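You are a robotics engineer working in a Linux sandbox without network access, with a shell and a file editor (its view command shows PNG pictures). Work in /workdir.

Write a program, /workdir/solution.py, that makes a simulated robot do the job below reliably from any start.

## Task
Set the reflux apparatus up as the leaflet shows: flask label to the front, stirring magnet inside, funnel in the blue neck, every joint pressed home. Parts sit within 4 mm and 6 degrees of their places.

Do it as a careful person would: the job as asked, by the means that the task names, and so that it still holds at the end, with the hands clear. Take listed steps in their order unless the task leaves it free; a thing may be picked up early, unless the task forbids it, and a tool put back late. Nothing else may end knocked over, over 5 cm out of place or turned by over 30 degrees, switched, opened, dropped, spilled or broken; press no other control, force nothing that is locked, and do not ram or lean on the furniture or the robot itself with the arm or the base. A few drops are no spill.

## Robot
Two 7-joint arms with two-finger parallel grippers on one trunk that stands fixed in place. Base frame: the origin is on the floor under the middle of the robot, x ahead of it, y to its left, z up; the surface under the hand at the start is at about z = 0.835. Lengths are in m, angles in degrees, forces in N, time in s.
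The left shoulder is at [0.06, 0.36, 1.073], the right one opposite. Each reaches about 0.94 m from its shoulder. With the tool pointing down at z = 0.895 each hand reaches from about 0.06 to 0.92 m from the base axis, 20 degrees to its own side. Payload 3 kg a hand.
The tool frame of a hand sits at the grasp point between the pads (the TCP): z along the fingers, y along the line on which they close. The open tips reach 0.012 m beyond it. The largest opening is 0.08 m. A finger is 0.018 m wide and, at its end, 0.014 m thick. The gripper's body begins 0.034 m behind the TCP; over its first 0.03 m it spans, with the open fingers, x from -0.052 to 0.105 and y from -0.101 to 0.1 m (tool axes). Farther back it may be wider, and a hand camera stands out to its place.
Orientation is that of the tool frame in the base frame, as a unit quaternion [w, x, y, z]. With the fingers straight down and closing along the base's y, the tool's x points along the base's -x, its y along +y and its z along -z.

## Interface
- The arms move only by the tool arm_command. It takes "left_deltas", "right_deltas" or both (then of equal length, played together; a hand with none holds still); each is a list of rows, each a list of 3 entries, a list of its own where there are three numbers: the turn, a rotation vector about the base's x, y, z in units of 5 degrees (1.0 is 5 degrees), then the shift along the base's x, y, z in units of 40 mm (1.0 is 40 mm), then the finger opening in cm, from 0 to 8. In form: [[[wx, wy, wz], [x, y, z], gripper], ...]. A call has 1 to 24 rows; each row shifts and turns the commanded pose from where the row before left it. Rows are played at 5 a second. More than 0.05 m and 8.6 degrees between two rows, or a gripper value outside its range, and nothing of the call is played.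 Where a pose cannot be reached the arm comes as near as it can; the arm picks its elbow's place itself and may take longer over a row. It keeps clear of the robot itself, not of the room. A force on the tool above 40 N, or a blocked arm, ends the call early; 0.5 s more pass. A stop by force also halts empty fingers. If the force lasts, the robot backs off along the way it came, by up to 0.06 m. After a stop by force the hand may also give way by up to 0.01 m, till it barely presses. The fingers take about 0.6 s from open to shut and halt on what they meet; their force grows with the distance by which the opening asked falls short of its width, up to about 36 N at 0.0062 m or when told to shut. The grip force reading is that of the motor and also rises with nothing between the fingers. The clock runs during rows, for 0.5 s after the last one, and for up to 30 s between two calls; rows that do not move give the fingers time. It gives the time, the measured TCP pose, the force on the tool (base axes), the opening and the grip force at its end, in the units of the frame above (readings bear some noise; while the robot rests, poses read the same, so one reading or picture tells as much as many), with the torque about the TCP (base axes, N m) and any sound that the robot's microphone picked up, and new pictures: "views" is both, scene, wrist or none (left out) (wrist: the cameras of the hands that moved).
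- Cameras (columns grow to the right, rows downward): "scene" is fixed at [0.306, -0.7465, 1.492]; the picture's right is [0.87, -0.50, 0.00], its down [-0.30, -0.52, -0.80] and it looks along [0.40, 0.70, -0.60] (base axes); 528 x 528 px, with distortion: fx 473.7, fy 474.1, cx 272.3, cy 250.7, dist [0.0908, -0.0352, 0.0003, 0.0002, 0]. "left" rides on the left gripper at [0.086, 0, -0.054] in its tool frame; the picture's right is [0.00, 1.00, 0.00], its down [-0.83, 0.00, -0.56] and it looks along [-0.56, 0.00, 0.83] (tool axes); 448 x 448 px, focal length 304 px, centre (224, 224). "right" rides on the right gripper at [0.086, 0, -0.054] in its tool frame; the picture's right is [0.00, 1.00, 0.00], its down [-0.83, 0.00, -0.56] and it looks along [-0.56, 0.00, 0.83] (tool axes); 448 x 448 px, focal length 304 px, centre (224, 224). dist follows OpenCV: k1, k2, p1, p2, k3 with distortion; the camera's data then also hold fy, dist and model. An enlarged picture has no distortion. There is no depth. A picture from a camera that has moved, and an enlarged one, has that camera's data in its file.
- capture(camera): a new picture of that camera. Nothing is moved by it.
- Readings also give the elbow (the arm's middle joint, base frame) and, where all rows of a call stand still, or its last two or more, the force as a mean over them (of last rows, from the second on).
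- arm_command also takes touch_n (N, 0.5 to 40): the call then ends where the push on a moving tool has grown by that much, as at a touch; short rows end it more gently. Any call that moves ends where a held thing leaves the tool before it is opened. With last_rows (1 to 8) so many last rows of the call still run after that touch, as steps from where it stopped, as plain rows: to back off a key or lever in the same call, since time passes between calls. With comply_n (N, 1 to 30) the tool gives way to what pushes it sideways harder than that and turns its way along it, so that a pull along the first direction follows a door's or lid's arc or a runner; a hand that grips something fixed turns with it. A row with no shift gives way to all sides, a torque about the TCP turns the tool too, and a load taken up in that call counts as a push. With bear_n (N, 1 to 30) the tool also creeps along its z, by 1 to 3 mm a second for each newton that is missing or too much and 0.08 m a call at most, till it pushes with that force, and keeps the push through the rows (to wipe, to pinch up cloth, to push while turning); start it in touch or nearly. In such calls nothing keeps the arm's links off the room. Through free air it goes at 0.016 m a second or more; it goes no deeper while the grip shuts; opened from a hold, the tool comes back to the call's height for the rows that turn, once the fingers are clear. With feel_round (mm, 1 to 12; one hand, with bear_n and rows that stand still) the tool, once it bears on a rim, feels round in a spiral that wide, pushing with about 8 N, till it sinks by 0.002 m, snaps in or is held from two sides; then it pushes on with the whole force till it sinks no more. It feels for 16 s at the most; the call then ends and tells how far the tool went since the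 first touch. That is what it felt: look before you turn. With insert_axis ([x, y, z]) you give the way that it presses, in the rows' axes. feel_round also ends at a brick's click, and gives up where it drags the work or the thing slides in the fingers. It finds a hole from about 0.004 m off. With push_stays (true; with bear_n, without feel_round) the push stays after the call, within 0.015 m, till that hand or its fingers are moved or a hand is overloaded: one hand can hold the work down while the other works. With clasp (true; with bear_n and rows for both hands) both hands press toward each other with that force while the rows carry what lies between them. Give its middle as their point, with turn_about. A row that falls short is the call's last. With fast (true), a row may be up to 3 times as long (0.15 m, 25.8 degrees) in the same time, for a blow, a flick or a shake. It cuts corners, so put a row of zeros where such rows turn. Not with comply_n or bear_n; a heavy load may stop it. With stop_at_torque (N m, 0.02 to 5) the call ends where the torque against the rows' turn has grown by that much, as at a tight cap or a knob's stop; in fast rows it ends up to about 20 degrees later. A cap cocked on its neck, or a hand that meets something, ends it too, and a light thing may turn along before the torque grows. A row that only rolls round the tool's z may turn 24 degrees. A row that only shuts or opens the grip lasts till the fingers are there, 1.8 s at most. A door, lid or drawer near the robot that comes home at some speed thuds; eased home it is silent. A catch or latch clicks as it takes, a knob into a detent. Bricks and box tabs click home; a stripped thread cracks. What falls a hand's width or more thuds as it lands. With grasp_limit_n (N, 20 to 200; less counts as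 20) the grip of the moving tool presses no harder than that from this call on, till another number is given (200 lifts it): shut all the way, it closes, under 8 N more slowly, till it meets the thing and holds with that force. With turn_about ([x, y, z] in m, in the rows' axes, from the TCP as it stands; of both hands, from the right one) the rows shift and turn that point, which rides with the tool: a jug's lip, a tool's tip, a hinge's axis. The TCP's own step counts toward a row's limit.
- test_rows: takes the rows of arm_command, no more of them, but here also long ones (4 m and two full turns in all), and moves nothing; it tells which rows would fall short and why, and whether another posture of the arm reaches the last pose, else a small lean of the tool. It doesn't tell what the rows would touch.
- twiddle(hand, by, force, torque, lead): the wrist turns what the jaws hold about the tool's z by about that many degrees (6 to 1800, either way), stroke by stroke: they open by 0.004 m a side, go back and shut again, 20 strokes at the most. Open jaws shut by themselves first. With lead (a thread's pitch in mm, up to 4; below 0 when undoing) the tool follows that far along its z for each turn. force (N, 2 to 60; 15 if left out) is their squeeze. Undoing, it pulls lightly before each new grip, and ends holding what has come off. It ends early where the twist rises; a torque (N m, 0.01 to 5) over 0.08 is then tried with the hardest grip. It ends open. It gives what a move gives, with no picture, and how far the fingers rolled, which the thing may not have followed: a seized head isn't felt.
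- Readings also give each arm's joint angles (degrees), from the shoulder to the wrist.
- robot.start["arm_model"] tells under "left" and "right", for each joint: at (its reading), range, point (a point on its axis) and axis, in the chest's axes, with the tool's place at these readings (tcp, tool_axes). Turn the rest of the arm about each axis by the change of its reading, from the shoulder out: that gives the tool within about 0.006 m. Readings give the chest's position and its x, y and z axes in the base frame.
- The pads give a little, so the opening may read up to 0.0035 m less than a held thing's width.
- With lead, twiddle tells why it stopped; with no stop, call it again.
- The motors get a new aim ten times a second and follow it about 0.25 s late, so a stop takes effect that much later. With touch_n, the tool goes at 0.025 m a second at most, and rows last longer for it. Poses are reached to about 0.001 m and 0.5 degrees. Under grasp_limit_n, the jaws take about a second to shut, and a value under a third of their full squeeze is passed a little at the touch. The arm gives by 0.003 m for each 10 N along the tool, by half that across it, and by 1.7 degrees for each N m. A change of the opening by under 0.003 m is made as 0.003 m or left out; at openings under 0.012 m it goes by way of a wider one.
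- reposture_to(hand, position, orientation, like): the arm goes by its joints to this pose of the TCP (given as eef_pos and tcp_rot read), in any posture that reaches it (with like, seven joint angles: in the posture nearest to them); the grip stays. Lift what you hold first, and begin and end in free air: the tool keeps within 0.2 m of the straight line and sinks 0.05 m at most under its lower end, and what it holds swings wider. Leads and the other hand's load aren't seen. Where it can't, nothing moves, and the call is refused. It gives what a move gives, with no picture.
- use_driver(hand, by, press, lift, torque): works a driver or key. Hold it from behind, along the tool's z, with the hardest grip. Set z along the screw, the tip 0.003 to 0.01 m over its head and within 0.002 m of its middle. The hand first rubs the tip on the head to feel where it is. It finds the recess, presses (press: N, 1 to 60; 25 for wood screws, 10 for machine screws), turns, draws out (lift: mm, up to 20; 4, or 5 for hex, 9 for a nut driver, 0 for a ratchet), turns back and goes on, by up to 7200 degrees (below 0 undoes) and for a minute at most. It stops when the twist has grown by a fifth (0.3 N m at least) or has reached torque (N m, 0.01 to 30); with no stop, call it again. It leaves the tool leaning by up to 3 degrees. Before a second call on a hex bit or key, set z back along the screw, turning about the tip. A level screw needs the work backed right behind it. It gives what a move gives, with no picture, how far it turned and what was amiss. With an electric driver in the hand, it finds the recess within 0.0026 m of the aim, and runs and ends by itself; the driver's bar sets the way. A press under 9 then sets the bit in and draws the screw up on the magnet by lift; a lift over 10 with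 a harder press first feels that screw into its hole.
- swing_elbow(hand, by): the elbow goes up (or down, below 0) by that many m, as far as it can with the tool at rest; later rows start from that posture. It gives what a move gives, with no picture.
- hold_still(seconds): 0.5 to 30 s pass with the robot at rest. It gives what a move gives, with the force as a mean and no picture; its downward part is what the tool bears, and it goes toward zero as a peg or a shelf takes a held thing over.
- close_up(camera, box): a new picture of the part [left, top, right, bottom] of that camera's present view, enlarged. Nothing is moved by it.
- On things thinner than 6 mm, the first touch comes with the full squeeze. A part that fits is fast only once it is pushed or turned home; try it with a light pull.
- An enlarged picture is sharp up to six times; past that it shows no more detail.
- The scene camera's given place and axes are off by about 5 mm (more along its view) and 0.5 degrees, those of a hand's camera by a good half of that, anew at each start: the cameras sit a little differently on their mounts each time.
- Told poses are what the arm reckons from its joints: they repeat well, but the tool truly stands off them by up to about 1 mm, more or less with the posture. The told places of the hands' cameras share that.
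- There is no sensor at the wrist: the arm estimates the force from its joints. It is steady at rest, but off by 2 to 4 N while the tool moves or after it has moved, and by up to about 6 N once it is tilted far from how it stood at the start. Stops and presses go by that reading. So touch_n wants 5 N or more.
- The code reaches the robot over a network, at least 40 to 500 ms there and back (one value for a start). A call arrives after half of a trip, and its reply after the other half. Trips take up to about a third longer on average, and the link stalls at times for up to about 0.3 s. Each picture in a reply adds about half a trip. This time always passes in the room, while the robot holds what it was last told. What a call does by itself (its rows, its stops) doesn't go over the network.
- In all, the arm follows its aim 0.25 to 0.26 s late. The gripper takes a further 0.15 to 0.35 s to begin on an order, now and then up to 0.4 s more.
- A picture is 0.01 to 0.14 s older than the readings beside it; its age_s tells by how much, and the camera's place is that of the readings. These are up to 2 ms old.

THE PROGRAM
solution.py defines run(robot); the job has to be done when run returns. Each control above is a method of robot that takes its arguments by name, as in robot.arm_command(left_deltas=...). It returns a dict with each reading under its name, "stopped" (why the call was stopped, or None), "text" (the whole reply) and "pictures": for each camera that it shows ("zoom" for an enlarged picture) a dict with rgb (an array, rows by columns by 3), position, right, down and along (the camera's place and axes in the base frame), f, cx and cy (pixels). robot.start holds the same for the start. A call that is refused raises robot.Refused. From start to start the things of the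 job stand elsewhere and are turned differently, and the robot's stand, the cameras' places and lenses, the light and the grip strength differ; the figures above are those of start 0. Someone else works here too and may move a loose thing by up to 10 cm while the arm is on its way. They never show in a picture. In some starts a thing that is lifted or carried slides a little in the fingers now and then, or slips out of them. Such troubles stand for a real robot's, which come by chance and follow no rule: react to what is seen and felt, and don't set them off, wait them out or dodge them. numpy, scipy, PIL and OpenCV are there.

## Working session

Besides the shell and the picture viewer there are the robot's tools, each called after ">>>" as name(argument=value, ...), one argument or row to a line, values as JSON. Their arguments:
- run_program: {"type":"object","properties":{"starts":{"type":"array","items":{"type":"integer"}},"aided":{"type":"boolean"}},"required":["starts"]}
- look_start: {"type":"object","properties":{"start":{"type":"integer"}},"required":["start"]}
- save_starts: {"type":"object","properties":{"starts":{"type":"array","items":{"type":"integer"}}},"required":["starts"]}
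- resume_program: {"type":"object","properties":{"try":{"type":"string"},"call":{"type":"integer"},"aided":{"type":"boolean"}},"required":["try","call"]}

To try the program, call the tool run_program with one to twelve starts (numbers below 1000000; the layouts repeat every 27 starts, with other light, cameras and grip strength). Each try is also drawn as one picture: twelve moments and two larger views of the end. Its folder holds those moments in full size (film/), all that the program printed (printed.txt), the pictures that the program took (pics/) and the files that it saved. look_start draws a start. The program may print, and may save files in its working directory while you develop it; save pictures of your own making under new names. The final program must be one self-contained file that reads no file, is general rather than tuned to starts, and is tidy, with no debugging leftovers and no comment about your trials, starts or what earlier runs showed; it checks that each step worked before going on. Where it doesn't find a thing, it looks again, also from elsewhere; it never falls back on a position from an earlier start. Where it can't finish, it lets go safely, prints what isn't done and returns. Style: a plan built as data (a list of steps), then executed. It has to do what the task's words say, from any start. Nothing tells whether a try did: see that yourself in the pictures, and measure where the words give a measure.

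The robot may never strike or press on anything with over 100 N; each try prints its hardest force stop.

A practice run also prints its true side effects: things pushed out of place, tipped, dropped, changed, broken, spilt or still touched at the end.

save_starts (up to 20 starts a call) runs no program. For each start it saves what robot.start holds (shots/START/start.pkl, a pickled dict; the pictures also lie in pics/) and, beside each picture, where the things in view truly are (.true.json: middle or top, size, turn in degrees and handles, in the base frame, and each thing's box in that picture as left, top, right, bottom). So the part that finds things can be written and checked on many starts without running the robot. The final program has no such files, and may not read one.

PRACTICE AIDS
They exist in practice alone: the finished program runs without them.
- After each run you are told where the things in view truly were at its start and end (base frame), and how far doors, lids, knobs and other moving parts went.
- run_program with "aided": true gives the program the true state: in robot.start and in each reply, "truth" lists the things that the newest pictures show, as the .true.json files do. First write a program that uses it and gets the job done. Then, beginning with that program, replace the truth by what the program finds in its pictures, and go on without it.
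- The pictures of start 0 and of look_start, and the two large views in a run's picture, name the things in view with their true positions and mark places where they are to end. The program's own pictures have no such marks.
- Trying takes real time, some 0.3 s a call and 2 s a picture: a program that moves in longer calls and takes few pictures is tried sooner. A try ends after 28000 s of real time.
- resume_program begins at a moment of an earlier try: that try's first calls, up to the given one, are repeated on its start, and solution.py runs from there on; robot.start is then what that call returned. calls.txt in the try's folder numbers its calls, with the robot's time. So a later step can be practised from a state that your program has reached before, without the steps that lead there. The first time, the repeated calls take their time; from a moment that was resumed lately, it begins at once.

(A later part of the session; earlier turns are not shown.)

>>> run_program(
  starts=[128,102,103,104,105,106,107,108,109,110],
)

```text
start 128: the program ran to its end; ended at 1883 s after 1038 calls; force stops 0; side effects: none; picture: runs/049_start128/film.png
truly, at the start (base frame, m): heating block middle [0.834, -0.076, 0.864], turned 176.0 degrees; stirring magnet middle [0.625, -0.54, 0.868], turned -90.0 degrees; dial thermometer middle [0.71, 0.191, 0.852], turned -100.0 degrees; three-neck flask middle [0.681, -0.002, 0.902], turned -74.0 degrees; thermometer adaptor middle [0.838, -0.225, 0.845], turned 141.0 degrees; rubber sleeve middle [0.636, -0.491, 0.872], turned -93.0 degrees; stem thermometer middle [0.776, 0.151, 0.925], turned -90.0 degrees; dropping funnel middle [0.733, -0.36, 0.917], turned -90.0 degrees; funnel stopper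 middle [0.831, -0.547, 0.845], turned -33.0 degrees; coil condenser middle [0.571, -0.462, 0.848], turned 2.0 degrees; drying tube middle [0.688, -0.464, 0.847], turned 95.0 degrees; vented bung middle [0.699, -0.172, 0.845], turned 2.0 degrees; bench balance middle [0.83, 0.455, 0.918], turned -90.0 degrees
truly, at the end (base frame, m): heating block middle [0.677, -0.175, 0.864], turned -91.0 degrees; stirring magnet middle [0.662, -0.169, 0.851], turned 177.0 degrees; dial thermometer middle [0.621, -0.226, 0.886], turned 116.0 degrees; three-neck flask middle [0.678, -0.175, 0.911], turned -90.0 degrees; thermometer adaptor middle [0.678, -0.213, 0.968], turned -120.0 degrees; rubber sleeve middle [0.678, -0.213, 0.992], turned -86.0 degrees; stem thermometer middle [0.678, -0.213, 0.96], turned 158.0 degrees; dropping funnel middle [0.676, -0.137, 1.014], turned -90.0 degrees; funnel stopper middle [0.678, -0.137, 1.08], turned -91.0 degrees; coil condenser middle [0.687, -0.175, 1.035], turned -92.0 degrees; drying tube middle [0.678, -0.175, 1.143], turned -70.0 degrees; vented bung middle [0.678, -0.175, 1.189], turned 164.0 degrees
truly, parts that move: bench balance tare key slides from 0 (shut) to 2 (open) mm: -0 at the start, -0 to -0 on the way, -0 at the end; spares drawer slides from 0 (shut) to 350 (open) mm: 0 at the start, 0 to 0 on the way, 0 at the end

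start 102: the program ran to its end; ended at 2043 s after 1188 calls; force stops 0; side effects: none; picture: runs/049_start102/film.png
truly, at the start (base frame, m): heating block middle [0.688, -0.211, 0.864], turned -24.0 degrees; stirring magnet middle [0.575, -0.59, 0.868], turned -90.0 degrees; dial thermometer middle [0.753, -0.032, 0.852], turned -67.0 degrees; three-neck flask middle [0.573, -0.04, 0.902], turned -80.0 degrees; thermometer adaptor middle [0.804, -0.438, 0.845], turned -60.0 degrees; rubber sleeve middle [0.571, -0.545, 0.872], turned -90.0 degrees; stem thermometer middle [0.726, 0.101, 0.925], turned -90.0 degrees; dropping funnel middle [0.698, -0.342, 0.849], turned -104.0 degrees; funnel stopper middle [0.631, -0.488, 0.845], turned 168.0 degrees; coil condenser middle [0.799, -0.605, 0.851], turned 133.0 degrees; drying tube middle [0.559, -0.266, 0.847], turned 46.0 degrees; vented bung middle [0.727, -0.553, 0.845], turned -61.0 degrees; bench balance tare key middle [0.653, 0.321, 0.939], slid to -0.0 (shut 0.0, open 0.002)
truly, at the end (base frame, m): heating block middle [0.707, -0.154, 0.864], turned -88.0 degrees; stirring magnet middle [0.723, -0.142, 0.851], turned -53.0 degrees; dial thermometer middle [0.653, -0.206, 0.886], turned -176.0 degrees; three-neck flask middle [0.709, -0.154, 0.911], turned -90.0 degrees; thermometer adaptor middle [0.709, -0.192, 0.968], turned -69.0 degrees; rubber sleeve middle [0.709, -0.192, 0.992], turned 5.0 degrees; stem thermometer middle [0.709, -0.192, 0.96], turned -180.0 degrees; dropping funnel middle [0.706, -0.116, 1.014], turned -88.0 degrees; funnel stopper middle [0.709, -0.116, 1.08], turned -148.0 degrees; coil condenser middle [0.718, -0.154, 1.035], turned -94.0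 degrees; drying tube middle [0.709, -0.154, 1.143], turned -124.0 degrees; vented bung middle [0.709, -0.154, 1.189], turned -132.0 degrees; bench balance tare key middle [0.653, 0.321, 0.939], slid to -0.0 (shut 0.0, open 0.002)
truly, parts that move: bench balance tare key slides from 0 (shut) to 2 (open) mm: -0 at the start, -0 to -0 on the way, -0 at the end; spares drawer slides from 0 (shut) to 350 (open) mm: 0 at the start, 0 to 0 on the way, 0 at the end

start 103: the program ran to its end; ended at 1472 s after 1034 calls; force stops 0; side effects: none; picture: runs/049_start103/film.png
truly, at the start (base frame, m): heating block middle [0.764, -0.023, 0.864], turned -93.0 degrees; stirring magnet middle [0.625, -0.39, 0.868], turned -90.0 degrees; dial thermometer middle [0.879, 0.158, 0.852], turned -45.0 degrees; three-neck flask middle [0.641, 0.196, 0.884], turned 102.0 degrees; thermometer adaptor middle [0.583, -0.143, 0.845], turned -180.0 degrees; rubber sleeve middle [0.628, -0.334, 0.872], turned -81.0 degrees; stem thermometer middle [0.776, 0.301, 0.925], turned -90.0 degrees; dropping funnel middle [0.578, -0.287, 0.861], turned 125.0 degrees; funnel stopper middle [0.595, -0.059, 0.845], turned 94.0 degrees; coil condenser middle [0.702, -0.136, 0.848], turned 83.0 degrees; drying tube middle [0.778, -0.353, 0.847], turned -90.0 degrees; vented bung middle [0.624, 0.002, 0.845], turned -32.0 degrees; bench balance tare key middle [0.703, 0.521, 0.939], slid to -0.0 (shut 0.0, open 0.002)
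truly, at the end (base frame, m): heating block middle [0.75, 0.003, 0.864], turned -92.0 degrees; stirring magnet middle [0.761, 0.016, 0.851], turned 54.0 degrees; dial thermometer middle [0.693, -0.047, 0.886], turned 128.0 degrees; three-neck flask middle [0.752, 0.003, 0.911], turned -91.0 degrees; thermometer adaptor middle [0.751, -0.035, 0.968], turned -100.0 degrees; rubber sleeve middle [0.751, -0.035, 0.992], turned 4.0 degrees; stem thermometer middle [0.751, -0.035, 0.96], turned -8.0 degrees; dropping funnel middle [0.75, 0.041, 1.014], turned -90.0 degrees; funnel stopper middle [0.752, 0.041, 1.08], turned 121.0 degrees; coil condenser middle [0.761, 0.002, 1.035], turned -91.0 degrees; drying tube middle [0.752, 0.003, 1.143], turned -178.0 degrees; vented bung middle [0.752, 0.003, 1.189], turned -96.0 degrees; bench balance tare key middle [0.703, 0.521, 0.939], slid to -0.0 (shut 0.0, open 0.002)
truly, parts that move: bench balance tare key slides from 0 (shut) to 2 (open) mm: -0 at the start, -0 to -0 on the way, -0 at the end; spares drawer slides from 0 (shut) to 350 (open) mm: 0 at the start, 0 to 0 on the way, 0 at the end

start 104: the program ran to its end; ended at 1937 s after 1158 calls; force stops 0; side effects: none; picture: runs/049_start104/film.png
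truly, at the start (base frame, m): heating block middle [0.881, 0.113, 0.864], turned -54.0 degrees; stirring magnet middle [0.625, -0.39, 0.868], turned -90.0 degrees; dial thermometer middle [0.688, 0.022, 0.844], turned 108.0 degrees; three-neck flask middle [0.657, 0.144, 0.884], turned -40.0 degrees; thermometer adaptor middle [0.799, -0.397, 0.845], turned 41.0 degrees; rubber sleeve middle [0.636, -0.34, 0.872], turned -90.0 degrees; stem thermometer middle [0.776, 0.301, 0.925], turned -90.0 degrees; dropping funnel middle [0.733, -0.21, 0.917], turned -90.0 degrees; funnel stopper middle [0.694, -0.26, 0.845], turned 65.0 degrees; coil condenser middle [0.754, -0.103, 0.848], turned 39.0 degrees; drying tube middle [0.577, -0.309, 0.847], turned -161.0 degrees; vented bung middle [0.841, -0.232, 0.845], turned -66.0 degrees
truly, at the end (base frame, m): heating block middle [0.677, 0.067, 0.864], turned -90.0 degrees; stirring magnet middle [0.678, 0.066, 0.851], turned 95.0 degrees; dial thermometer middle [0.621, 0.016, 0.886], turned -103.0 degrees; three-neck flask middle [0.679, 0.067, 0.911], turned -89.0 degrees; thermometer adaptor middle [0.68, 0.029, 0.968], turned -119.0 degrees; rubber sleeve middle [0.68, 0.029, 0.992], turned -75.0 degrees; stem thermometer middle [0.68, 0.029, 0.96], turned -143.0 degrees; dropping funnel middle [0.676, 0.105, 1.014], turned -91.0 degrees; funnel stopper middle [0.678, 0.105, 1.08], turned 131.0 degrees; coil condenser middle [0.688, 0.067, 1.035], turned -90.0 degrees; drying tube middle [0.679, 0.067, 1.143], turned 165.0 degrees; vented bung middle [0.679, 0.067, 1.189], turned -60.0 degrees; bench balance tare key middle [0.703, 0.521, 0.939], slid to -0.0 (shut 0.0, open 0.002)
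truly, parts that move: bench balance tare key slides from 0 (shut) to 2 (open) mm: -0 at the start, -0 to -0 on the way, -0 at the end; spares drawer slides from 0 (shut) to 350 (open) mm: 0 at the start, 0 to 0 on the way, 0 at the end; weighing drawer slides from 0 (shut) to 350 (open) mm: 0 at the start, 0 to 0 on the way, 0 at the end

start 105: the program ran to its end; ended at 1665 s after 1003 calls; force stops 0; side effects: none; picture: runs/049_start105/film.png
truly, at the start (base frame, m): heating block middle [0.703, -0.05, 0.864], turned -3.0 degrees; stirring magnet middle [0.611, -0.378, 0.868], turned -8.0 degrees; dial thermometer middle [0.856, 0.086, 0.852], turned -137.0 degrees; three-neck flask middle [0.69, 0.153, 0.884], turned -173.0 degrees; thermometer adaptor middle [0.675, -0.185, 0.845], turned 8.0 degrees; rubber sleeve middle [0.628, -0.326, 0.872], turned -63.0 degrees; stem thermometer middle [0.776, 0.301, 0.925], turned -90.0 degrees; dropping funnel middle [0.733, -0.21, 0.917], turned -90.0 degrees; funnel stopper middle [0.876, -0.135, 0.845], turned -9.0 degrees; coil condenser middle [0.807, -0.282, 0.848], turned 165.0 degrees; drying tube middle [0.728, -0.153, 0.847], turned -7.0 degrees; vented bung middle [0.578, -0.119, 0.845], turned 127.0 degrees; bench balance tare key middle [0.703, 0.521, 0.939], slid to -0.0 (shut 0.0, open 0.002); bench balance middle [0.83, 0.605, 0.918], turned -90.0 degrees
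truly, at the end (base frame, m): heating block middle [0.64, 0.006, 0.864], turned -90.0 degrees; stirring magnet middle [0.631, 0.016, 0.851], turned -60.0 degrees; dial thermometer middle [0.584, -0.046, 0.886], turned 89.0 degrees; three-neck flask middle [0.642, 0.006, 0.911], turned -90.0 degrees; thermometer adaptor middle [0.642, -0.031, 0.968], turned -90.0 degrees; rubber sleeve middle [0.642, -0.031, 0.992], turned 107.0 degrees; stem thermometer middle [0.642, -0.031, 0.96], turned 89.0 degrees; dropping funnel middle [0.64, 0.044, 1.014], turned -91.0 degrees; funnel stopper middle [0.642, 0.044, 1.08], turned -82.0 degrees; coil condenser middle [0.651, 0.006, 1.035], turned -92.0 degrees; drying tube middle [0.642, 0.006, 1.143], turned -61.0 degrees; vented bung middle [0.642, 0.006, 1.189], turned -178.0 degrees; bench balance tare key middle [0.703, 0.521, 0.939], slid to -0.0 (shut 0.0, open 0.002)
truly, parts that move: bench balance tare key slides from 0 (shut) to 2 (open) mm: -0 at the start, -0 to -0 on the way, -0 at the end; spares drawer slides from 0 (shut) to 350 (open) mm: 0 at the start, 0 to 0 on the way, 0 at the end; weighing drawer slides from 0 (shut) to 350 (open) mm: 0 at the start, 0 to 0 on the way, 0 at the end

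start 106: the program ran to its end; ended at 2256 s after 1185 calls; force stops 0; side effects: none; picture: runs/049_start106/film.png
truly, at the start (base frame, m): heating block middle [0.789, -0.165, 0.864], turned 3.0 degrees; stirring magnet middle [0.619, -0.554, 0.868], turned 11.0 degrees; dial thermometer middle [0.683, 0.231, 0.852], turned -114.0 degrees; three-neck flask middle [0.656, -0.001, 0.884], turned 88.0 degrees; thermometer adaptor middle [0.813, -0.555, 0.845], turned 75.0 degrees; rubber sleeve middle [0.631, -0.484, 0.872], turned -96.0 degrees; stem thermometer middle [0.776, 0.151, 0.925], turned -90.0 degrees; dropping funnel middle [0.733, -0.36, 0.917], turned -90.0 degrees; funnel stopper middle [0.811, -0.339, 0.845], turned -55.0 degrees; coil condenser middle [0.586, -0.16, 0.848], turned 62.0 degrees; drying tube middle [0.828, -0.402, 0.847], turned 26.0 degrees; vented bung middle [0.603, -0.26, 0.845], turned 72.0 degrees; bench balance tare key middle [0.703, 0.371, 0.939], slid to -0.0 (shut 0.0, open 0.002); bench balance middle [0.83, 0.455, 0.918], turned -90.0 degrees
truly, at the end (base frame, m): heating block middle [0.715, -0.081, 0.864], turned -89.0 degrees; stirring magnet middle [0.72, -0.081, 0.851], turned -111.0 degrees; dial thermometer middle [0.66, -0.135, 0.886], turned 82.0 degrees; three-neck flask middle [0.717, -0.081, 0.911], turned -90.0 degrees; thermometer adaptor middle [0.717, -0.119, 0.968], turned -100.0 degrees; rubber sleeve middle [0.717, -0.119, 0.992], turned 83.0 degrees; stem thermometer middle [0.717, -0.119, 0.96], turned 156.0 degrees; dropping funnel middle [0.714, -0.043, 1.014], turned -91.0 degrees; funnel stopper middle [0.716, -0.043, 1.08], turned 176.0 degrees; coil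 condenser middle [0.726, -0.081, 1.035], turned -90.0 degrees; drying tube middle [0.717, -0.081, 1.143], turned -71.0 degrees; vented bung middle [0.717, -0.081, 1.189], turned -109.0 degrees
truly, parts that move: bench balance tare key slides from 0 (shut) to 2 (open) mm: -0 at the start, -0 to -0 on the way, -0 at the end; weighing drawer slides from 0 (shut) to 350 (open) mm: 0 at the start, 0 to 0 on the way, 0 at the end; spares drawer slides from 0 (shut) to 350 (open) mm: 0 at the start, 0 to 0 on the way, 0 at the end

start 107: the program ran to its end; ended at 1744 s after 1151 calls; force stops 0; side effects: none; picture: runs/049_start107/film.png
truly, at the start (base frame, m): heating block middle [0.711, -0.071, 0.864], turned 92.0 degrees; stirring magnet middle [0.625, -0.44, 0.868], turned -90.0 degrees; dial thermometer middle [0.602, 0.125, 0.852], turned -147.0 degrees; three-neck flask middle [0.742, 0.123, 0.884], turned -176.0 degrees; thermometer adaptor middle [0.814, -0.395, 0.845], turned -59.0 degrees; rubber sleeve middle [0.621, -0.389, 0.872], turned -89.0 degrees; stem thermometer middle [0.776, 0.251, 0.925], turned -90.0 degrees; dropping funnel middle [0.715, -0.172, 0.849], turned 112.0 degrees; funnel stopper middle [0.683, -0.466, 0.845], turned -138.0 degrees; coil condenser middle [0.668, -0.364, 0.918], turned -169.0 degrees; drying tube middle [0.794, -0.177, 0.847], turned 68.0 degrees; vented bung middle [0.66, -0.274, 0.845], turned 92.0 degrees; bench balance tare key middle [0.703, 0.471, 0.939], slid to -0.0 (shut 0.0, open 0.002)
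truly, at the end (base frame, m): heating block middle [0.674, -0.014, 0.864], turned -92.0 degrees; stirring magnet middle [0.662, -0.021, 0.851], turned 142.0 degrees; dial thermometer middle [0.617, -0.064, 0.886], turned 88.0 degrees; three-neck flask middle [0.676, -0.014, 0.911], turned -92.0 degrees; thermometer adaptor middle [0.674, -0.052, 0.968], turned -122.0 degrees; rubber sleeve middle [0.674, -0.052, 0.992], turned -57.0 degrees; stem thermometer middle [0.674, -0.052, 0.96], turned 168.0 degrees; dropping funnel middle [0.675, 0.024, 1.014], turned -90.0 degrees; funnel stopper middle [0.677, 0.024, 1.08], turned -126.0 degrees; coil condenser middle [0.685, -0.014, 1.035], turned -92.0 degrees; drying tube middle [0.676, -0.014, 1.143], turned -62.0 degrees; vented bung middle [0.676, -0.014, 1.189], turned 85.0 degrees; bench balance tare key middle [0.703, 0.471, 0.939], slid to -0.0 (shut 0.0, open 0.002)
truly, parts that move: bench balance tare key slides from 0 (shut) to 2 (open) mm: -0 at the start, -0 to -0 on the way, -0 at the end; spares drawer slides from 0 (shut) to 350 (open) mm: 0 at the start, 0 to 0 on the way, 0 at the end; weighing drawer slides from 0 (shut) to 350 (open) mm: 0 at the start, 0 to 0 on the way, 0 at the end

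start 108: the program ran to its end; ended at 2787 s after 1781 calls; force stops 0; side effects: none; picture: runs/049_start108/film.png
truly, at the start (base frame, m): heating block middle [0.813, -0.082, 0.864], turned -76.0 degrees; stirring magnet middle [0.625, -0.39, 0.868], turned -90.0 degrees; dial thermometer middle [0.787, 0.189, 0.852], turned 51.0 degrees; three-neck flask middle [0.619, 0.145, 0.884], turned 91.0 degrees; thermometer adaptor middle [0.652, 0.049, 0.845], turned 61.0 degrees; rubber sleeve middle [0.628, -0.342, 0.872], turned -89.0 degrees; stem thermometer middle [0.776, 0.301, 0.925], turned -90.0 degrees; dropping funnel middle [0.733, -0.21, 0.917], turned -90.0 degrees; funnel stopper middle [0.685, -0.137, 0.845], turned 171.0 degrees; coil condenser middle [0.588, -0.153, 0.848], turned -55.0 degrees; drying tube middle [0.797, -0.362, 0.847], turned -81.0 degrees; vented bung middle [0.622, 0.016, 0.845], turned 96.0 degrees; bench balance tare key middle [0.703, 0.521, 0.939], slid to -0.0 (shut 0.0, open 0.002)
truly, at the end (base frame, m): heating block middle [0.738, 0.0, 0.864], turned -99.0 degrees; stirring magnet middle [0.746, -0.015, 0.851], turned 3.0 degrees; dial thermometer middle [0.673, -0.043, 0.886], turned 81.0 degrees; three-neck flask middle [0.74, 0.0, 0.911], turned -89.0 degrees; thermometer adaptor middle [0.74, -0.038, 0.968], turned 71.0 degrees; rubber sleeve middle [0.74, -0.038, 0.992], turned -23.0 degrees; stem thermometer middle [0.74, -0.038, 0.96], turned 169.0 degrees; dropping funnel middle [0.737, 0.038, 1.014], turned -91.0 degrees; funnel stopper middle [0.739, 0.038, 1.08], turned -99.0 degrees; coil condenser middle [0.746, -0.007, 1.035], turned -139.0 degrees; drying tube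 middle [0.74, 0.0, 1.143], turned 151.0 degrees; vented bung middle [0.74, 0.0, 1.189], turned 34.0 degrees
truly, parts that move: bench balance tare key slides from 0 (shut) to 2 (open) mm: -0 at the start, -0 to -0 on the way, -0 at the end; spares drawer slides from 0 (shut) to 350 (open) mm: 0 at the start, 0 to 0 on the way, 0 at the end; weighing drawer slides from 0 (shut) to 350 (open) mm: 0 at the start, 0 to 0 on the way, 0 at the end
Not done, because the apparatus stays turned aside: flask set straight for the tall parts

start 109: the program ran to its end; ended at 2018 s after 1139 calls; force stops 0; side effects: none; picture: runs/049_start109/film.png
truly, at the start (base frame, m): heating block middle [0.792, -0.078, 0.864], turned -13.0 degrees; stirring magnet middle [0.626, -0.415, 0.868], turned -90.0 degrees; dial thermometer middle [0.905, 0.073, 0.852], turned 133.0 degrees; three-neck flask middle [0.736, 0.113, 0.884], turned -105.0 degrees; thermometer adaptor middle [0.674, -0.134, 0.845], turned 19.0 degrees; rubber sleeve middle [0.622, -0.356, 0.872], turned -97.0 degrees; stem thermometer middle [0.776, 0.251, 0.925], turned -90.0 degrees; dropping funnel middle [0.725, -0.192, 0.904], turned -80.0 degrees; funnel stopper middle [0.783, -0.193, 0.847], turned 74.0 degrees; coil condenser middle [0.826, -0.413, 0.848], turned 142.0 degrees; drying tube middle [0.851, -0.189, 0.847], turned -66.0 degrees; vented bung middle [0.852, -0.27, 0.845], turned -5.0 degrees; bench balance tare key middle [0.703, 0.471, 0.939], slid to -0.0 (shut 0.0, open 0.002); leaflet middle [1.014, -0.28, 0.968], turned -90.0 degrees
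truly, at the end (base frame, m): heating block middle [0.681, -0.064, 0.864], turned -89.0 degrees; stirring magnet middle [0.682, -0.065, 0.851], turned 107.0 degrees; dial thermometer middle [0.625, -0.117, 0.886], turned 153.0 degrees; three-neck flask middle [0.682, -0.064, 0.911], turned -90.0 degrees; thermometer adaptor middle [0.682, -0.102, 0.968], turned -109.0 degrees; rubber sleeve middle [0.682, -0.102, 0.992], turned 77.0 degrees; stem thermometer middle [0.682, -0.102, 0.96], turned -51.0 degrees; dropping funnel middle [0.679, -0.026, 1.014], turned -90.0 degrees; funnel stopper middle [0.682, -0.026, 1.08], turned 145.0 degrees; coil condenser middle [0.691, -0.065, 1.035], turned -92.0 degrees
truly, parts that move: bench balance tare key slides from 0 (shut) to 2 (open) mm: -0 at the start, -0 to -0 on the way, -0 at the end; spares drawer slides from 0 (shut) to 350 (open) mm: 0 at the start, 0 to 0 on the way, 0 at the end; weighing drawer slides from 0 (shut) to 350 (open) mm: 0 at the start, 0 to 0 on the way, 0 at the end

start 110: the program ran to its end; ended at 1797 s after 1110 calls; force stops 0; side effects: none; picture: runs/049_start110/film.png
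truly, at the start (base frame, m): heating block middle [0.766, -0.129, 0.864], turned 83.0 degrees; stirring magnet middle [0.624, -0.415, 0.868], turned -116.0 degrees; dial thermometer middle [0.839, 0.244, 0.852], turned 55.0 degrees; three-neck flask middle [0.693, 0.05, 0.884], turned -173.0 degrees; thermometer adaptor middle [0.79, -0.381, 0.845], turned 147.0 degrees; rubber sleeve middle [0.632, -0.461, 0.872], turned -11.0 degrees; stem thermometer middle [0.776, 0.151, 0.925], turned -90.0 degrees; dropping funnel middle [0.733, -0.36, 0.917], turned -90.0 degrees; funnel stopper middle [0.602, -0.265, 0.845], turned -72.0 degrees; coil condenser middle [0.683, -0.49, 0.918], turned -11.0 degrees; drying tube middle [0.585, -0.371, 0.847], turned -87.0 degrees; vented bung middle [0.807, -0.44, 0.845], turned 63.0 degrees; bench balance tare key middle [0.703, 0.371, 0.939], slid to -0.0 (shut 0.0, open 0.002)
truly, at the end (base frame, m): heating block middle [0.655, -0.104, 0.864], turned -89.0 degrees; stirring magnet middle [0.657, -0.104, 0.851], turned 92.0 degrees; dial thermometer middle [0.599, -0.158, 0.886], turned 116.0 degrees; three-neck flask middle [0.656, -0.104, 0.911], turned -89.0 degrees; thermometer adaptor middle [0.657, -0.142, 0.968], turned -119.0 degrees; rubber sleeve middle [0.657, -0.142, 0.992], turned 174.0 degrees; stem thermometer middle [0.657, -0.142, 0.96], turned -129.0 degrees; dropping funnel middle [0.654, -0.066, 1.014], turned -90.0 degrees; funnel stopper middle [0.656, -0.066, 1.08], turned 160.0 degrees; coil condenser middle [0.665, -0.104, 1.035], turned -90.0 degrees; drying tube middle [0.656, -0.104, 1.143], turned -48.0 degrees; vented bung middle [0.656, -0.104, 1.189], turned -139.0 degrees; bench balance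 tare key middle [0.703, 0.371, 0.939], slid to -0.0 (shut 0.0, open 0.002)
truly, parts that move: bench balance tare key slides from 0 (shut) to 2 (open) mm: -0 at the start, -0 to -0 on the way, -0 at the end; spares drawer slides from 0 (shut) to 350 (open) mm: 0 at the start, 0 to 0 on the way, 0 at the end; weighing drawer slides from 0 (shut) to 350 (open) mm: 0 at the start, 0 to 0 on the way, 0 at the end
```

```bash
cd /workdir; cp solution.py final_049.py; for s in 108 109; do ls runs/049_start$s | head; cat runs/049_start$s/printed.txt; ls runs/049_start$s/pics | tail -12; ls runs/049_start$s/film; tail -25 runs/049_start$s/calls.txt | cut -c1-200; done
```

```text
calls.txt
film
film.png
pics
printed.txt
solution.py
Not done, because the apparatus stays turned aside: flask set straight for the tall parts
942_zoom.json
942_zoom.png
943_zoom.json
943_zoom.png
975_left.json
975_left.png
977_left.json
977_left.png
979_left.json
979_left.png
982_left.json
982_left.png
00_0s.png
01_53s.png
02_175s.png
03_274s.png
04_427s.png
05_650s.png
06_988s.png
07_1217s.png
08_1499s.png
09_1844s.png
10_2513s.png
11_2787s.png
1756 2749.4 s reposture_to
1757 2750.3 s arm_command
1758 2750.5 s close_up
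1759 2753.5 s reposture_to
1760 2754.8 s reposture_to
1761 2756.2 s reposture_to
1762 2757.3 s reposture_to
1763 2758.8 s reposture_to
1764 2760.5 s reposture_to
1765 2761.9 s reposture_to
1766 2763.1 s reposture_to
1767 2764.2 s reposture_to
1768 2765.6 s reposture_to
1769 2767.0 s reposture_to
1770 2768.6 s reposture_to
1771 2769.5 s arm_command
1772 2769.7 s close_up
1773 2776.9 s reposture_to
1774 2778.2 s reposture_to
1775 2780.2 s reposture_to
1776 2782.1 s reposture_to
1777 2783.7 s reposture_to
1778 2784.9 s reposture_to
1779 2786.1 s reposture_to
1780 2787.0 s arm_command
calls.txt
film
film.png
pics
printed.txt
solution.py
987_zoom.json
987_zoom.png
988_zoom.json
988_zoom.png
992_zoom.json
992_zoom.png
993_zoom.json
993_zoom.png
994_right.json
994_right.png
999_zoom.json
999_zoom.png
00_0s.png
01_51s.png
02_130s.png
03_205s.png
04_322s.png
05_506s.png
06_691s.png
07_1000s.png
08_1169s.png
09_1439s.png
10_1682s.png
11_2018s.png
1115 1978.8 s close_up
1116 1980.4 s reposture_to
1117 1981.6 s reposture_to
1118 1983.3 s reposture_to
1119 1985.2 s reposture_to
1120 1986.9 s reposture_to
1121 1988.2 s reposture_to
1122 1989.4 s reposture_to
1123 1990.5 s reposture_to
1124 1991.5 s arm_command
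1125 1991.9 s close_up
1126 1994.2 s reposture_to
1127 1995.3 s reposture_to
1128 1997.1 s reposture_to
1129 1998.8 s reposture_to
1130 2000.4 s reposture_to
1131 2002.0 s reposture_to
1132 2003.8 s reposture_to
1133 2004.9 s arm_command
1134 2005.3 s close_up
1135 2011.1 s reposture_to
1136 2013.5 s reposture_to
1137 2015.6 s reposture_to
1138 2017.0 s reposture_to
1139 2018.1 s arm_command
```

View /workdir/runs/049_start109/film.png

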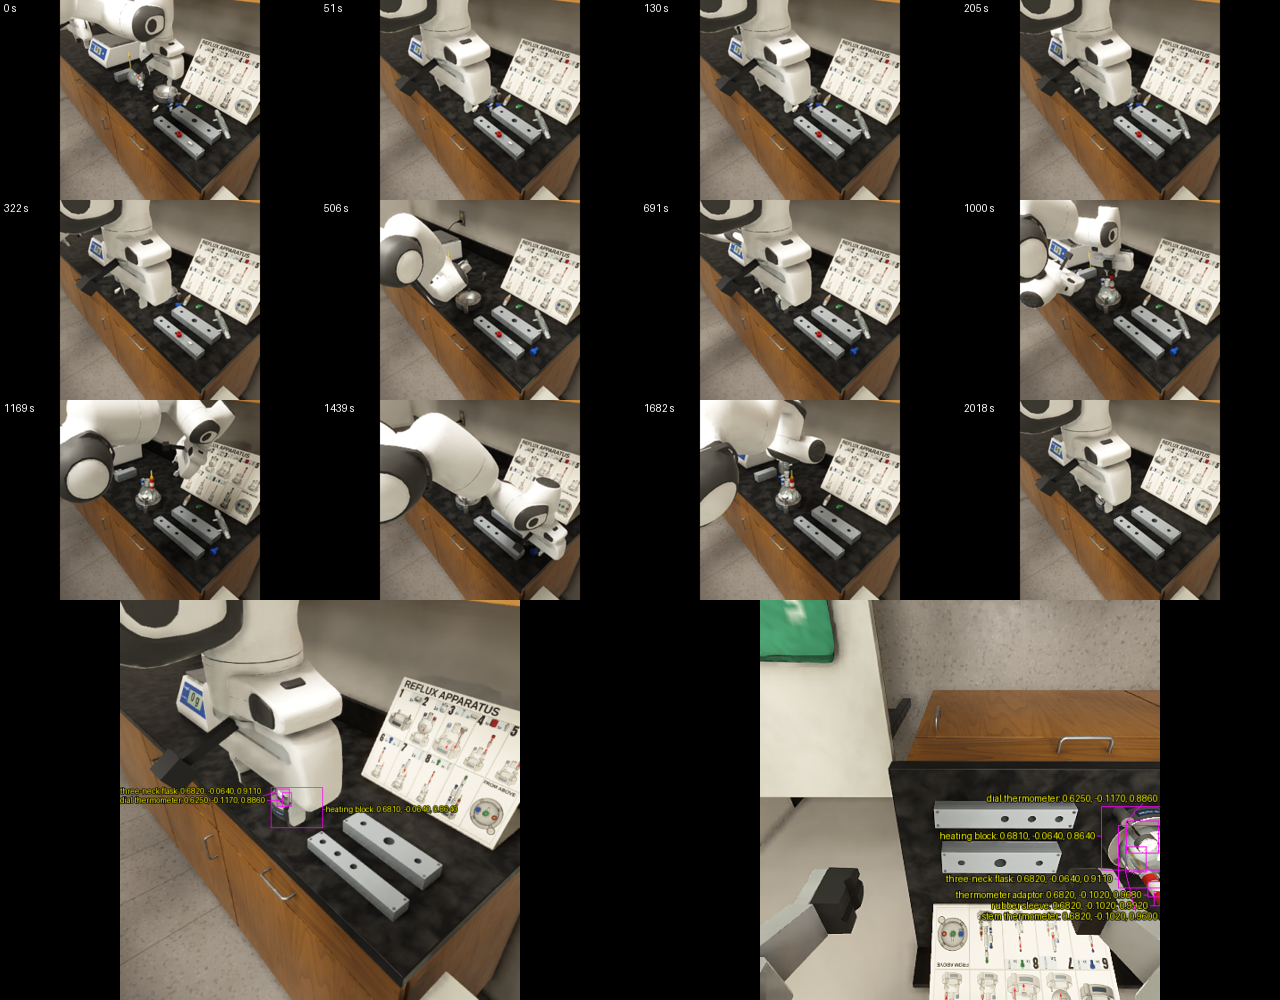

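View /workdir/runs/049_start108/film.png

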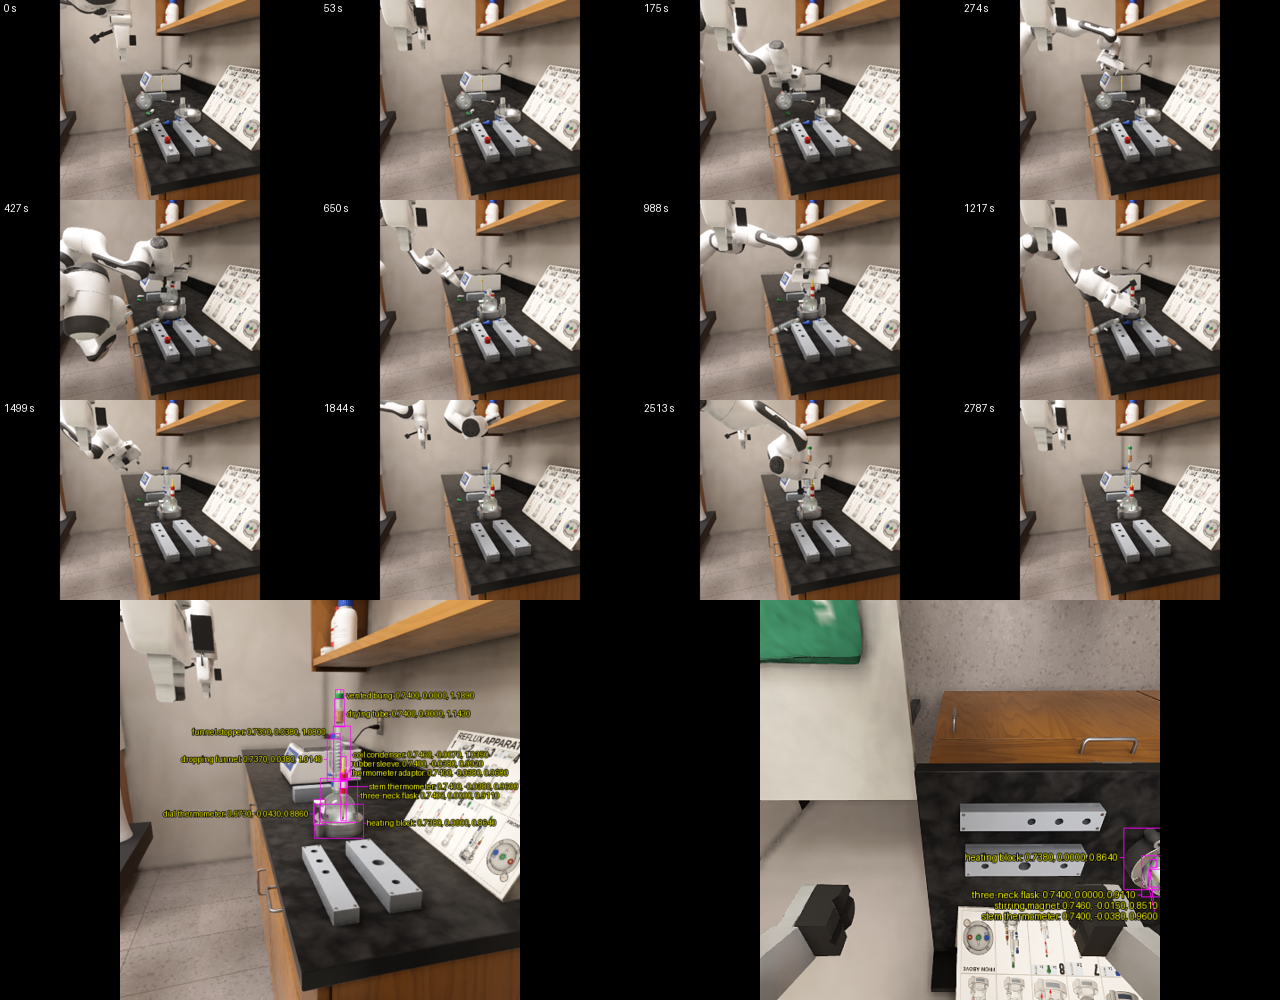

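```bash
cd /workdir && python3 - <<'E'
from PIL import Image, ImageDraw
import glob,os
def sheet(run,n,out,lo=None,hi=None,size=320,cols=4):
    f=sorted(glob.glob(f'runs/{run}/pics/*.png'),key=lambda p:int(os.path.basename(p).split('_')[0]))
    if lo: f=[p for p in f if lo<=int(os.path.basename(p).split('_')[0])<=hi]
    f=f[-n:]
    S=Image.new('RGB',(size*cols,size*((len(f)+cols-1)//cols)))
    for k,p in enumerate(f):
        im=Image.open(p).convert('RGB').resize((size,size)); ImageDraw.Draw(im).text((4,4),os.path.basename(p),fill=(255,255,0))
        S.paste(im,(k%cols*size,k//cols*size))
    S.save(out)
sheet('049_start109',16,'/tmp/s109.png')
E
awk '$4!="reposture_to"{printf "%s:%s:%s ",$1,int($2),substr($4,1,5)}' runs/049_start108/calls.txt | tail -c 5200; echo; grep -n "def square_up" -B2 -A48 src/j_job.py
```

```text
1016:1586:arm_c 1017:1588:arm_c 1018:1589:captu 1030:1605:arm_c 1031:1607:arm_c 1035:1614:arm_c 1036:1614:close 1037:1614:close 1041:1619:arm_c 1042:1619:close 1043:1619:close 1044:1624:captu 1045:1627:arm_c 1047:1629:arm_c 1048:1629:close 1049:1630:close 1053:1635:arm_c 1054:1635:close 1055:1635:close 1056:1641:captu 1057:1644:arm_c 1058:1645:arm_c 1059:1646:arm_c 1060:1647:arm_c 1061:1649:arm_c 1062:1650:arm_c 1063:1651:arm_c 1064:1653:arm_c 1065:1654:arm_c 1066:1655:arm_c 1067:1657:arm_c 1068:1658:arm_c 1069:1659:arm_c 1070:1661:arm_c 1071:1662:arm_c 1072:1664:arm_c 1073:1666:arm_c 1077:1675:arm_c 1078:1677:arm_c 1082:1682:arm_c 1083:1686:arm_c 1084:1688:arm_c 1085:1689:arm_c 1086:1691:arm_c 1087:1692:arm_c 1088:1693:arm_c 1089:1694:arm_c 1090:1696:arm_c 1091:1697:arm_c 1092:1698:arm_c 1093:1700:arm_c 1094:1701:arm_c 1095:1703:arm_c 1096:1705:arm_c 1097:1707:arm_c 1102:1722:arm_c 1103:1724:arm_c 1109:1732:arm_c 1110:1732:close 1111:1734:arm_c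 1112:1734:close 1113:1737:arm_c 1114:1737:captu 1115:1739:arm_c 1116:1741:arm_c 1117:1742:captu 1128:1760:arm_c 1129:1763:arm_c 1130:1764:arm_c 1131:1766:arm_c 1132:1768:arm_c 1138:1777:arm_c 1139:1780:arm_c 1144:1786:arm_c 1145:1786:captu 1149:1792:arm_c 1150:1792:captu 1156:1798:arm_c 1157:1798:captu 1161:1811:arm_c 1162:1813:arm_c 1171:1824:arm_c 1172:1825:close 1173:1826:arm_c 1174:1827:close 1175:1829:arm_c 1176:1830:close 1177:1832:arm_c 1178:1834:arm_c 1179:1834:close 1188:1847:arm_c 1189:1849:arm_c 1194:1858:arm_c 1195:1858:close 1196:1858:close 1198:1861:arm_c 1199:1861:close 1200:1862:close 1201:1862:close 1202:1864:arm_c 1203:1865:arm_c 1204:1866:arm_c 1205:1867:arm_c 1206:1868:arm_c 1207:1869:arm_c 1208:1871:arm_c 1209:1873:arm_c 1210:1874:arm_c 1211:1875:arm_c 1212:1876:arm_c 1213:1878:arm_c 1214:1879:arm_c 1215:1880:arm_c 1216:1882:arm_c 1217:1883:arm_c 1218:1884:arm_c 1219:1886:arm_c 1220:1887:arm_c 1221:1890:arm_c 1227:1902:arm_c 1228:1904:arm_c 1233:1913:arm_c 1234:1913:close 1235:1914:arm_c 1236:1915:close 1237:1917:arm_c 1238:1917:close 1239:1920:arm_c 1240:1923:arm_c 1246:1931:arm_c 1247:1933:arm_c 1253:1942:arm_c 1254:1942:close 1258:1948:arm_c 1259:1948:close 1260:1949:arm_c 1261:1950:arm_c 1262:1951:arm_c 1263:1952:arm_c 1264:1954:arm_c 1265:1956:arm_c 1266:1957:arm_c 1267:1958:arm_c 1268:1959:arm_c 1269:1961:arm_c 1270:1962:arm_c 1271:1963:arm_c 1272:1965:arm_c 1273:1966:arm_c 1274:1967:arm_c 1275:1969:arm_c 1276:1971:arm_c 1280:1978:arm_c 1281:1980:arm_c 1287:1988:arm_c 1288:1992:arm_c 1289:1994:arm_c 1290:1995:arm_c 1291:1997:arm_c 1292:1998:arm_c 1293:1999:arm_c 1294:2001:arm_c 1295:2002:arm_c 1296:2003:arm_c 1297:2005:arm_c 1298:2007:arm_c 1304:2017:arm_c 1305:2019:arm_c 1311:2028:arm_c 1312:2028:close 1320:2041:arm_c 1321:2041:close 1332:2056:arm_c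 1333:2056:close 1341:2071:arm_c 1342:2073:arm_c 1348:2082:arm_c 1349:2086:arm_c 1350:2088:arm_c 1351:2091:arm_c 1352:2093:arm_c 1353:2095:arm_c 1360:2107:arm_c 1361:2108:arm_c 1367:2117:arm_c 1368:2118:close 1376:2129:arm_c 1377:2129:close 1388:2143:arm_c 1389:2144:close 1397:2160:arm_c 1398:2162:arm_c 1404:2170:arm_c 1405:2175:arm_c 1406:2176:arm_c 1407:2180:arm_c 1408:2181:arm_c 1409:2184:arm_c 1416:2193:arm_c 1417:2195:arm_c 1423:2205:arm_c 1424:2205:close 1432:2218:arm_c 1433:2218:close 1444:2233:arm_c 1445:2233:close 1453:2249:arm_c 1454:2251:arm_c 1460:2259:arm_c 1461:2263:arm_c 1462:2265:arm_c 1463:2269:arm_c 1464:2270:arm_c 1465:2273:arm_c 1472:2283:arm_c 1473:2285:arm_c 1479:2294:arm_c 1480:2294:close 1488:2305:arm_c 1489:2306:close 1500:2320:arm_c 1501:2320:close 1509:2339:arm_c 1510:2340:arm_c 1516:2350:arm_c 1517:2354:arm_c 1518:2356:arm_c 1519:2358:arm_c 1520:2360:arm_c 1521:2362:arm_c 1522:2367:arm_c 1527:2375:arm_c 1528:2379:arm_c 1529:2381:arm_c 1530:2383:arm_c 1531:2384:arm_c 1532:2385:arm_c 1533:2386:arm_c 1534:2388:arm_c 1535:2389:arm_c 1536:2390:arm_c 1537:2392:arm_c 1538:2394:arm_c 1545:2405:arm_c 1546:2407:arm_c 1552:2415:arm_c 1553:2415:close 1561:2426:arm_c 1562:2426:close 1573:2441:arm_c 1574:2442:close 1582:2460:arm_c 1583:2461:arm_c 1589:2470:arm_c 1590:2474:arm_c 1591:2476:arm_c 1592:2479:arm_c 1593:2481:arm_c 1594:2483:arm_c 1595:2486:arm_c 1600:2495:arm_c 1601:2499:arm_c 1602:2501:arm_c 1603:2502:arm_c 1604:2504:arm_c 1605:2505:arm_c 1606:2506:arm_c 1607:2508:arm_c 1608:2509:arm_c 1609:2510:arm_c 1610:2512:arm_c 1611:2514:arm_c 1618:2525:arm_c 1619:2526:arm_c 1625:2535:arm_c 1626:2535:close 1634:2548:arm_c 1635:2548:close 1646:2563:arm_c 1647:2564:close 1655:2582:arm_c 1656:2584:arm_c 1662:2593:arm_c 1663:2597:arm_c 1664:2599:arm_c 1665:2602:arm_c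 1666:2604:arm_c 1667:2606:arm_c 1668:2612:arm_c 1673:2621:arm_c 1674:2625:arm_c 1675:2627:arm_c 1676:2628:arm_c 1677:2629:arm_c 1678:2630:arm_c 1679:2632:arm_c 1680:2633:arm_c 1681:2634:arm_c 1682:2636:arm_c 1683:2638:arm_c 1684:2640:arm_c 1691:2651:arm_c 1692:2652:arm_c 1698:2660:arm_c 1699:2660:close 1707:2672:arm_c 1708:2672:close 1719:2686:arm_c 1720:2686:close 1728:2704:arm_c 1729:2705:arm_c 1735:2715:arm_c 1736:2719:arm_c 1737:2720:arm_c 1738:2723:arm_c 1739:2725:arm_c 1740:2727:arm_c 1741:2729:arm_c 1744:2733:arm_c 1745:2734:close 1757:2750:arm_c 1758:2750:close 1771:2769:arm_c 1772:2769:close 1780:2787:arm_c 
446-        return False
447-
448:    def square_up(self):
449-        """See whether the work has turned the tower. If so, take hold of it and turn its front back toward the robot."""
450-        def turn_back(hand, _):
451-            self.rig.move(hand, change @ self.rig.aim[hand], 0.005, rest=2)
452-            self.put("flask", change @ flask)
453-
454-        handle = "condenser" if "condenser" in self.tower else "flask"
455-        for _ in range(4):
456-            views = itertools.islice(self.views_of(apply(self.world.pose("flask"), 0.075 * EZ), "flask"), 3)
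457-            flask = self.locate("flask", list(views), screens_for("flask", self.world))
458-            error = angle_about(EZ, flask[:3, 0], -EX)
459-            if abs(error) < 3.5:
460-                return
461-            change = turned_about(np.eye(4), turn(EZ, np.clip(error, -12, 12)), flask[:3, 3])
462-            if not self.work_on(handle, turn_back):
463-                break
464-            self.doubt(handle)
465-            with contextlib.suppress(Trouble):
466-                self.secure()
467-        raise Trouble("the apparatus stays turned aside")
468-
469-    def block_goal(self):
470-        """The place for the block, its front toward the robot, for which the fewest parts have to be moved first.
471-
472-        Gives its pose, the zones to keep free and the parts that lie in its way or that the tower would hem in.
473-        """
474-        start, room = self.world.pose("block")[:3, 3], self.world.pose("racks")[:3, 3]
475-        order = [name for name in ORDER if name in self.loose()]
476-        picks, options = {}, []
477-        for k, name in enumerate(order):
478-            ways = functools.partial(self.planner.picks, name, self.world.pose(name), self.world.without("block", *order[:k]))
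479-            picks[name] = ways() or ways(grasps_of(name, True))
480-        for X, Y in grid(0.01, 0.15, 0.24, 0.37, 0.02):
481-            goal = frame(turn(EZ, 180), room + (X, Y, 0))
482-            lane = np.linspace(start, goal[:3, 3], 12) + 0.02 * EZ
483-            zones = {"lane": (Balls(lane, np.r_[np.full(11, 0.095), 0.11]), np.eye(4))}
484-            tower, blockers = World().plus("block", goal), []
485-            for name in ORDER:
486-                if name in picks:
487-                    skin = self.world.skin(name)
488-                    free = self.planner.any_free(picks[name], tower) if picks[name] else norm(skin - lane[-1]).min() > 0.17
489-                    if World(zones).clearance(skin) < 0 or not free:
490-                        blockers.append(name)
491-                tower.put(name, seat_in(tower, name))
492-            tight = self.world.only("racks", "leaflet").clearance(lane[3:], 0.075) < 0
493-            options.append((len(blockers) + 5 * tight + 8 * abs(goal[0, 3] - 0.68) + 4 * abs(goal[1, 3]), goal, zones, blockers))
494-        return min(options, key=lambda option: option[0])[1:]
495-
496-    def set_up(self, name):
```

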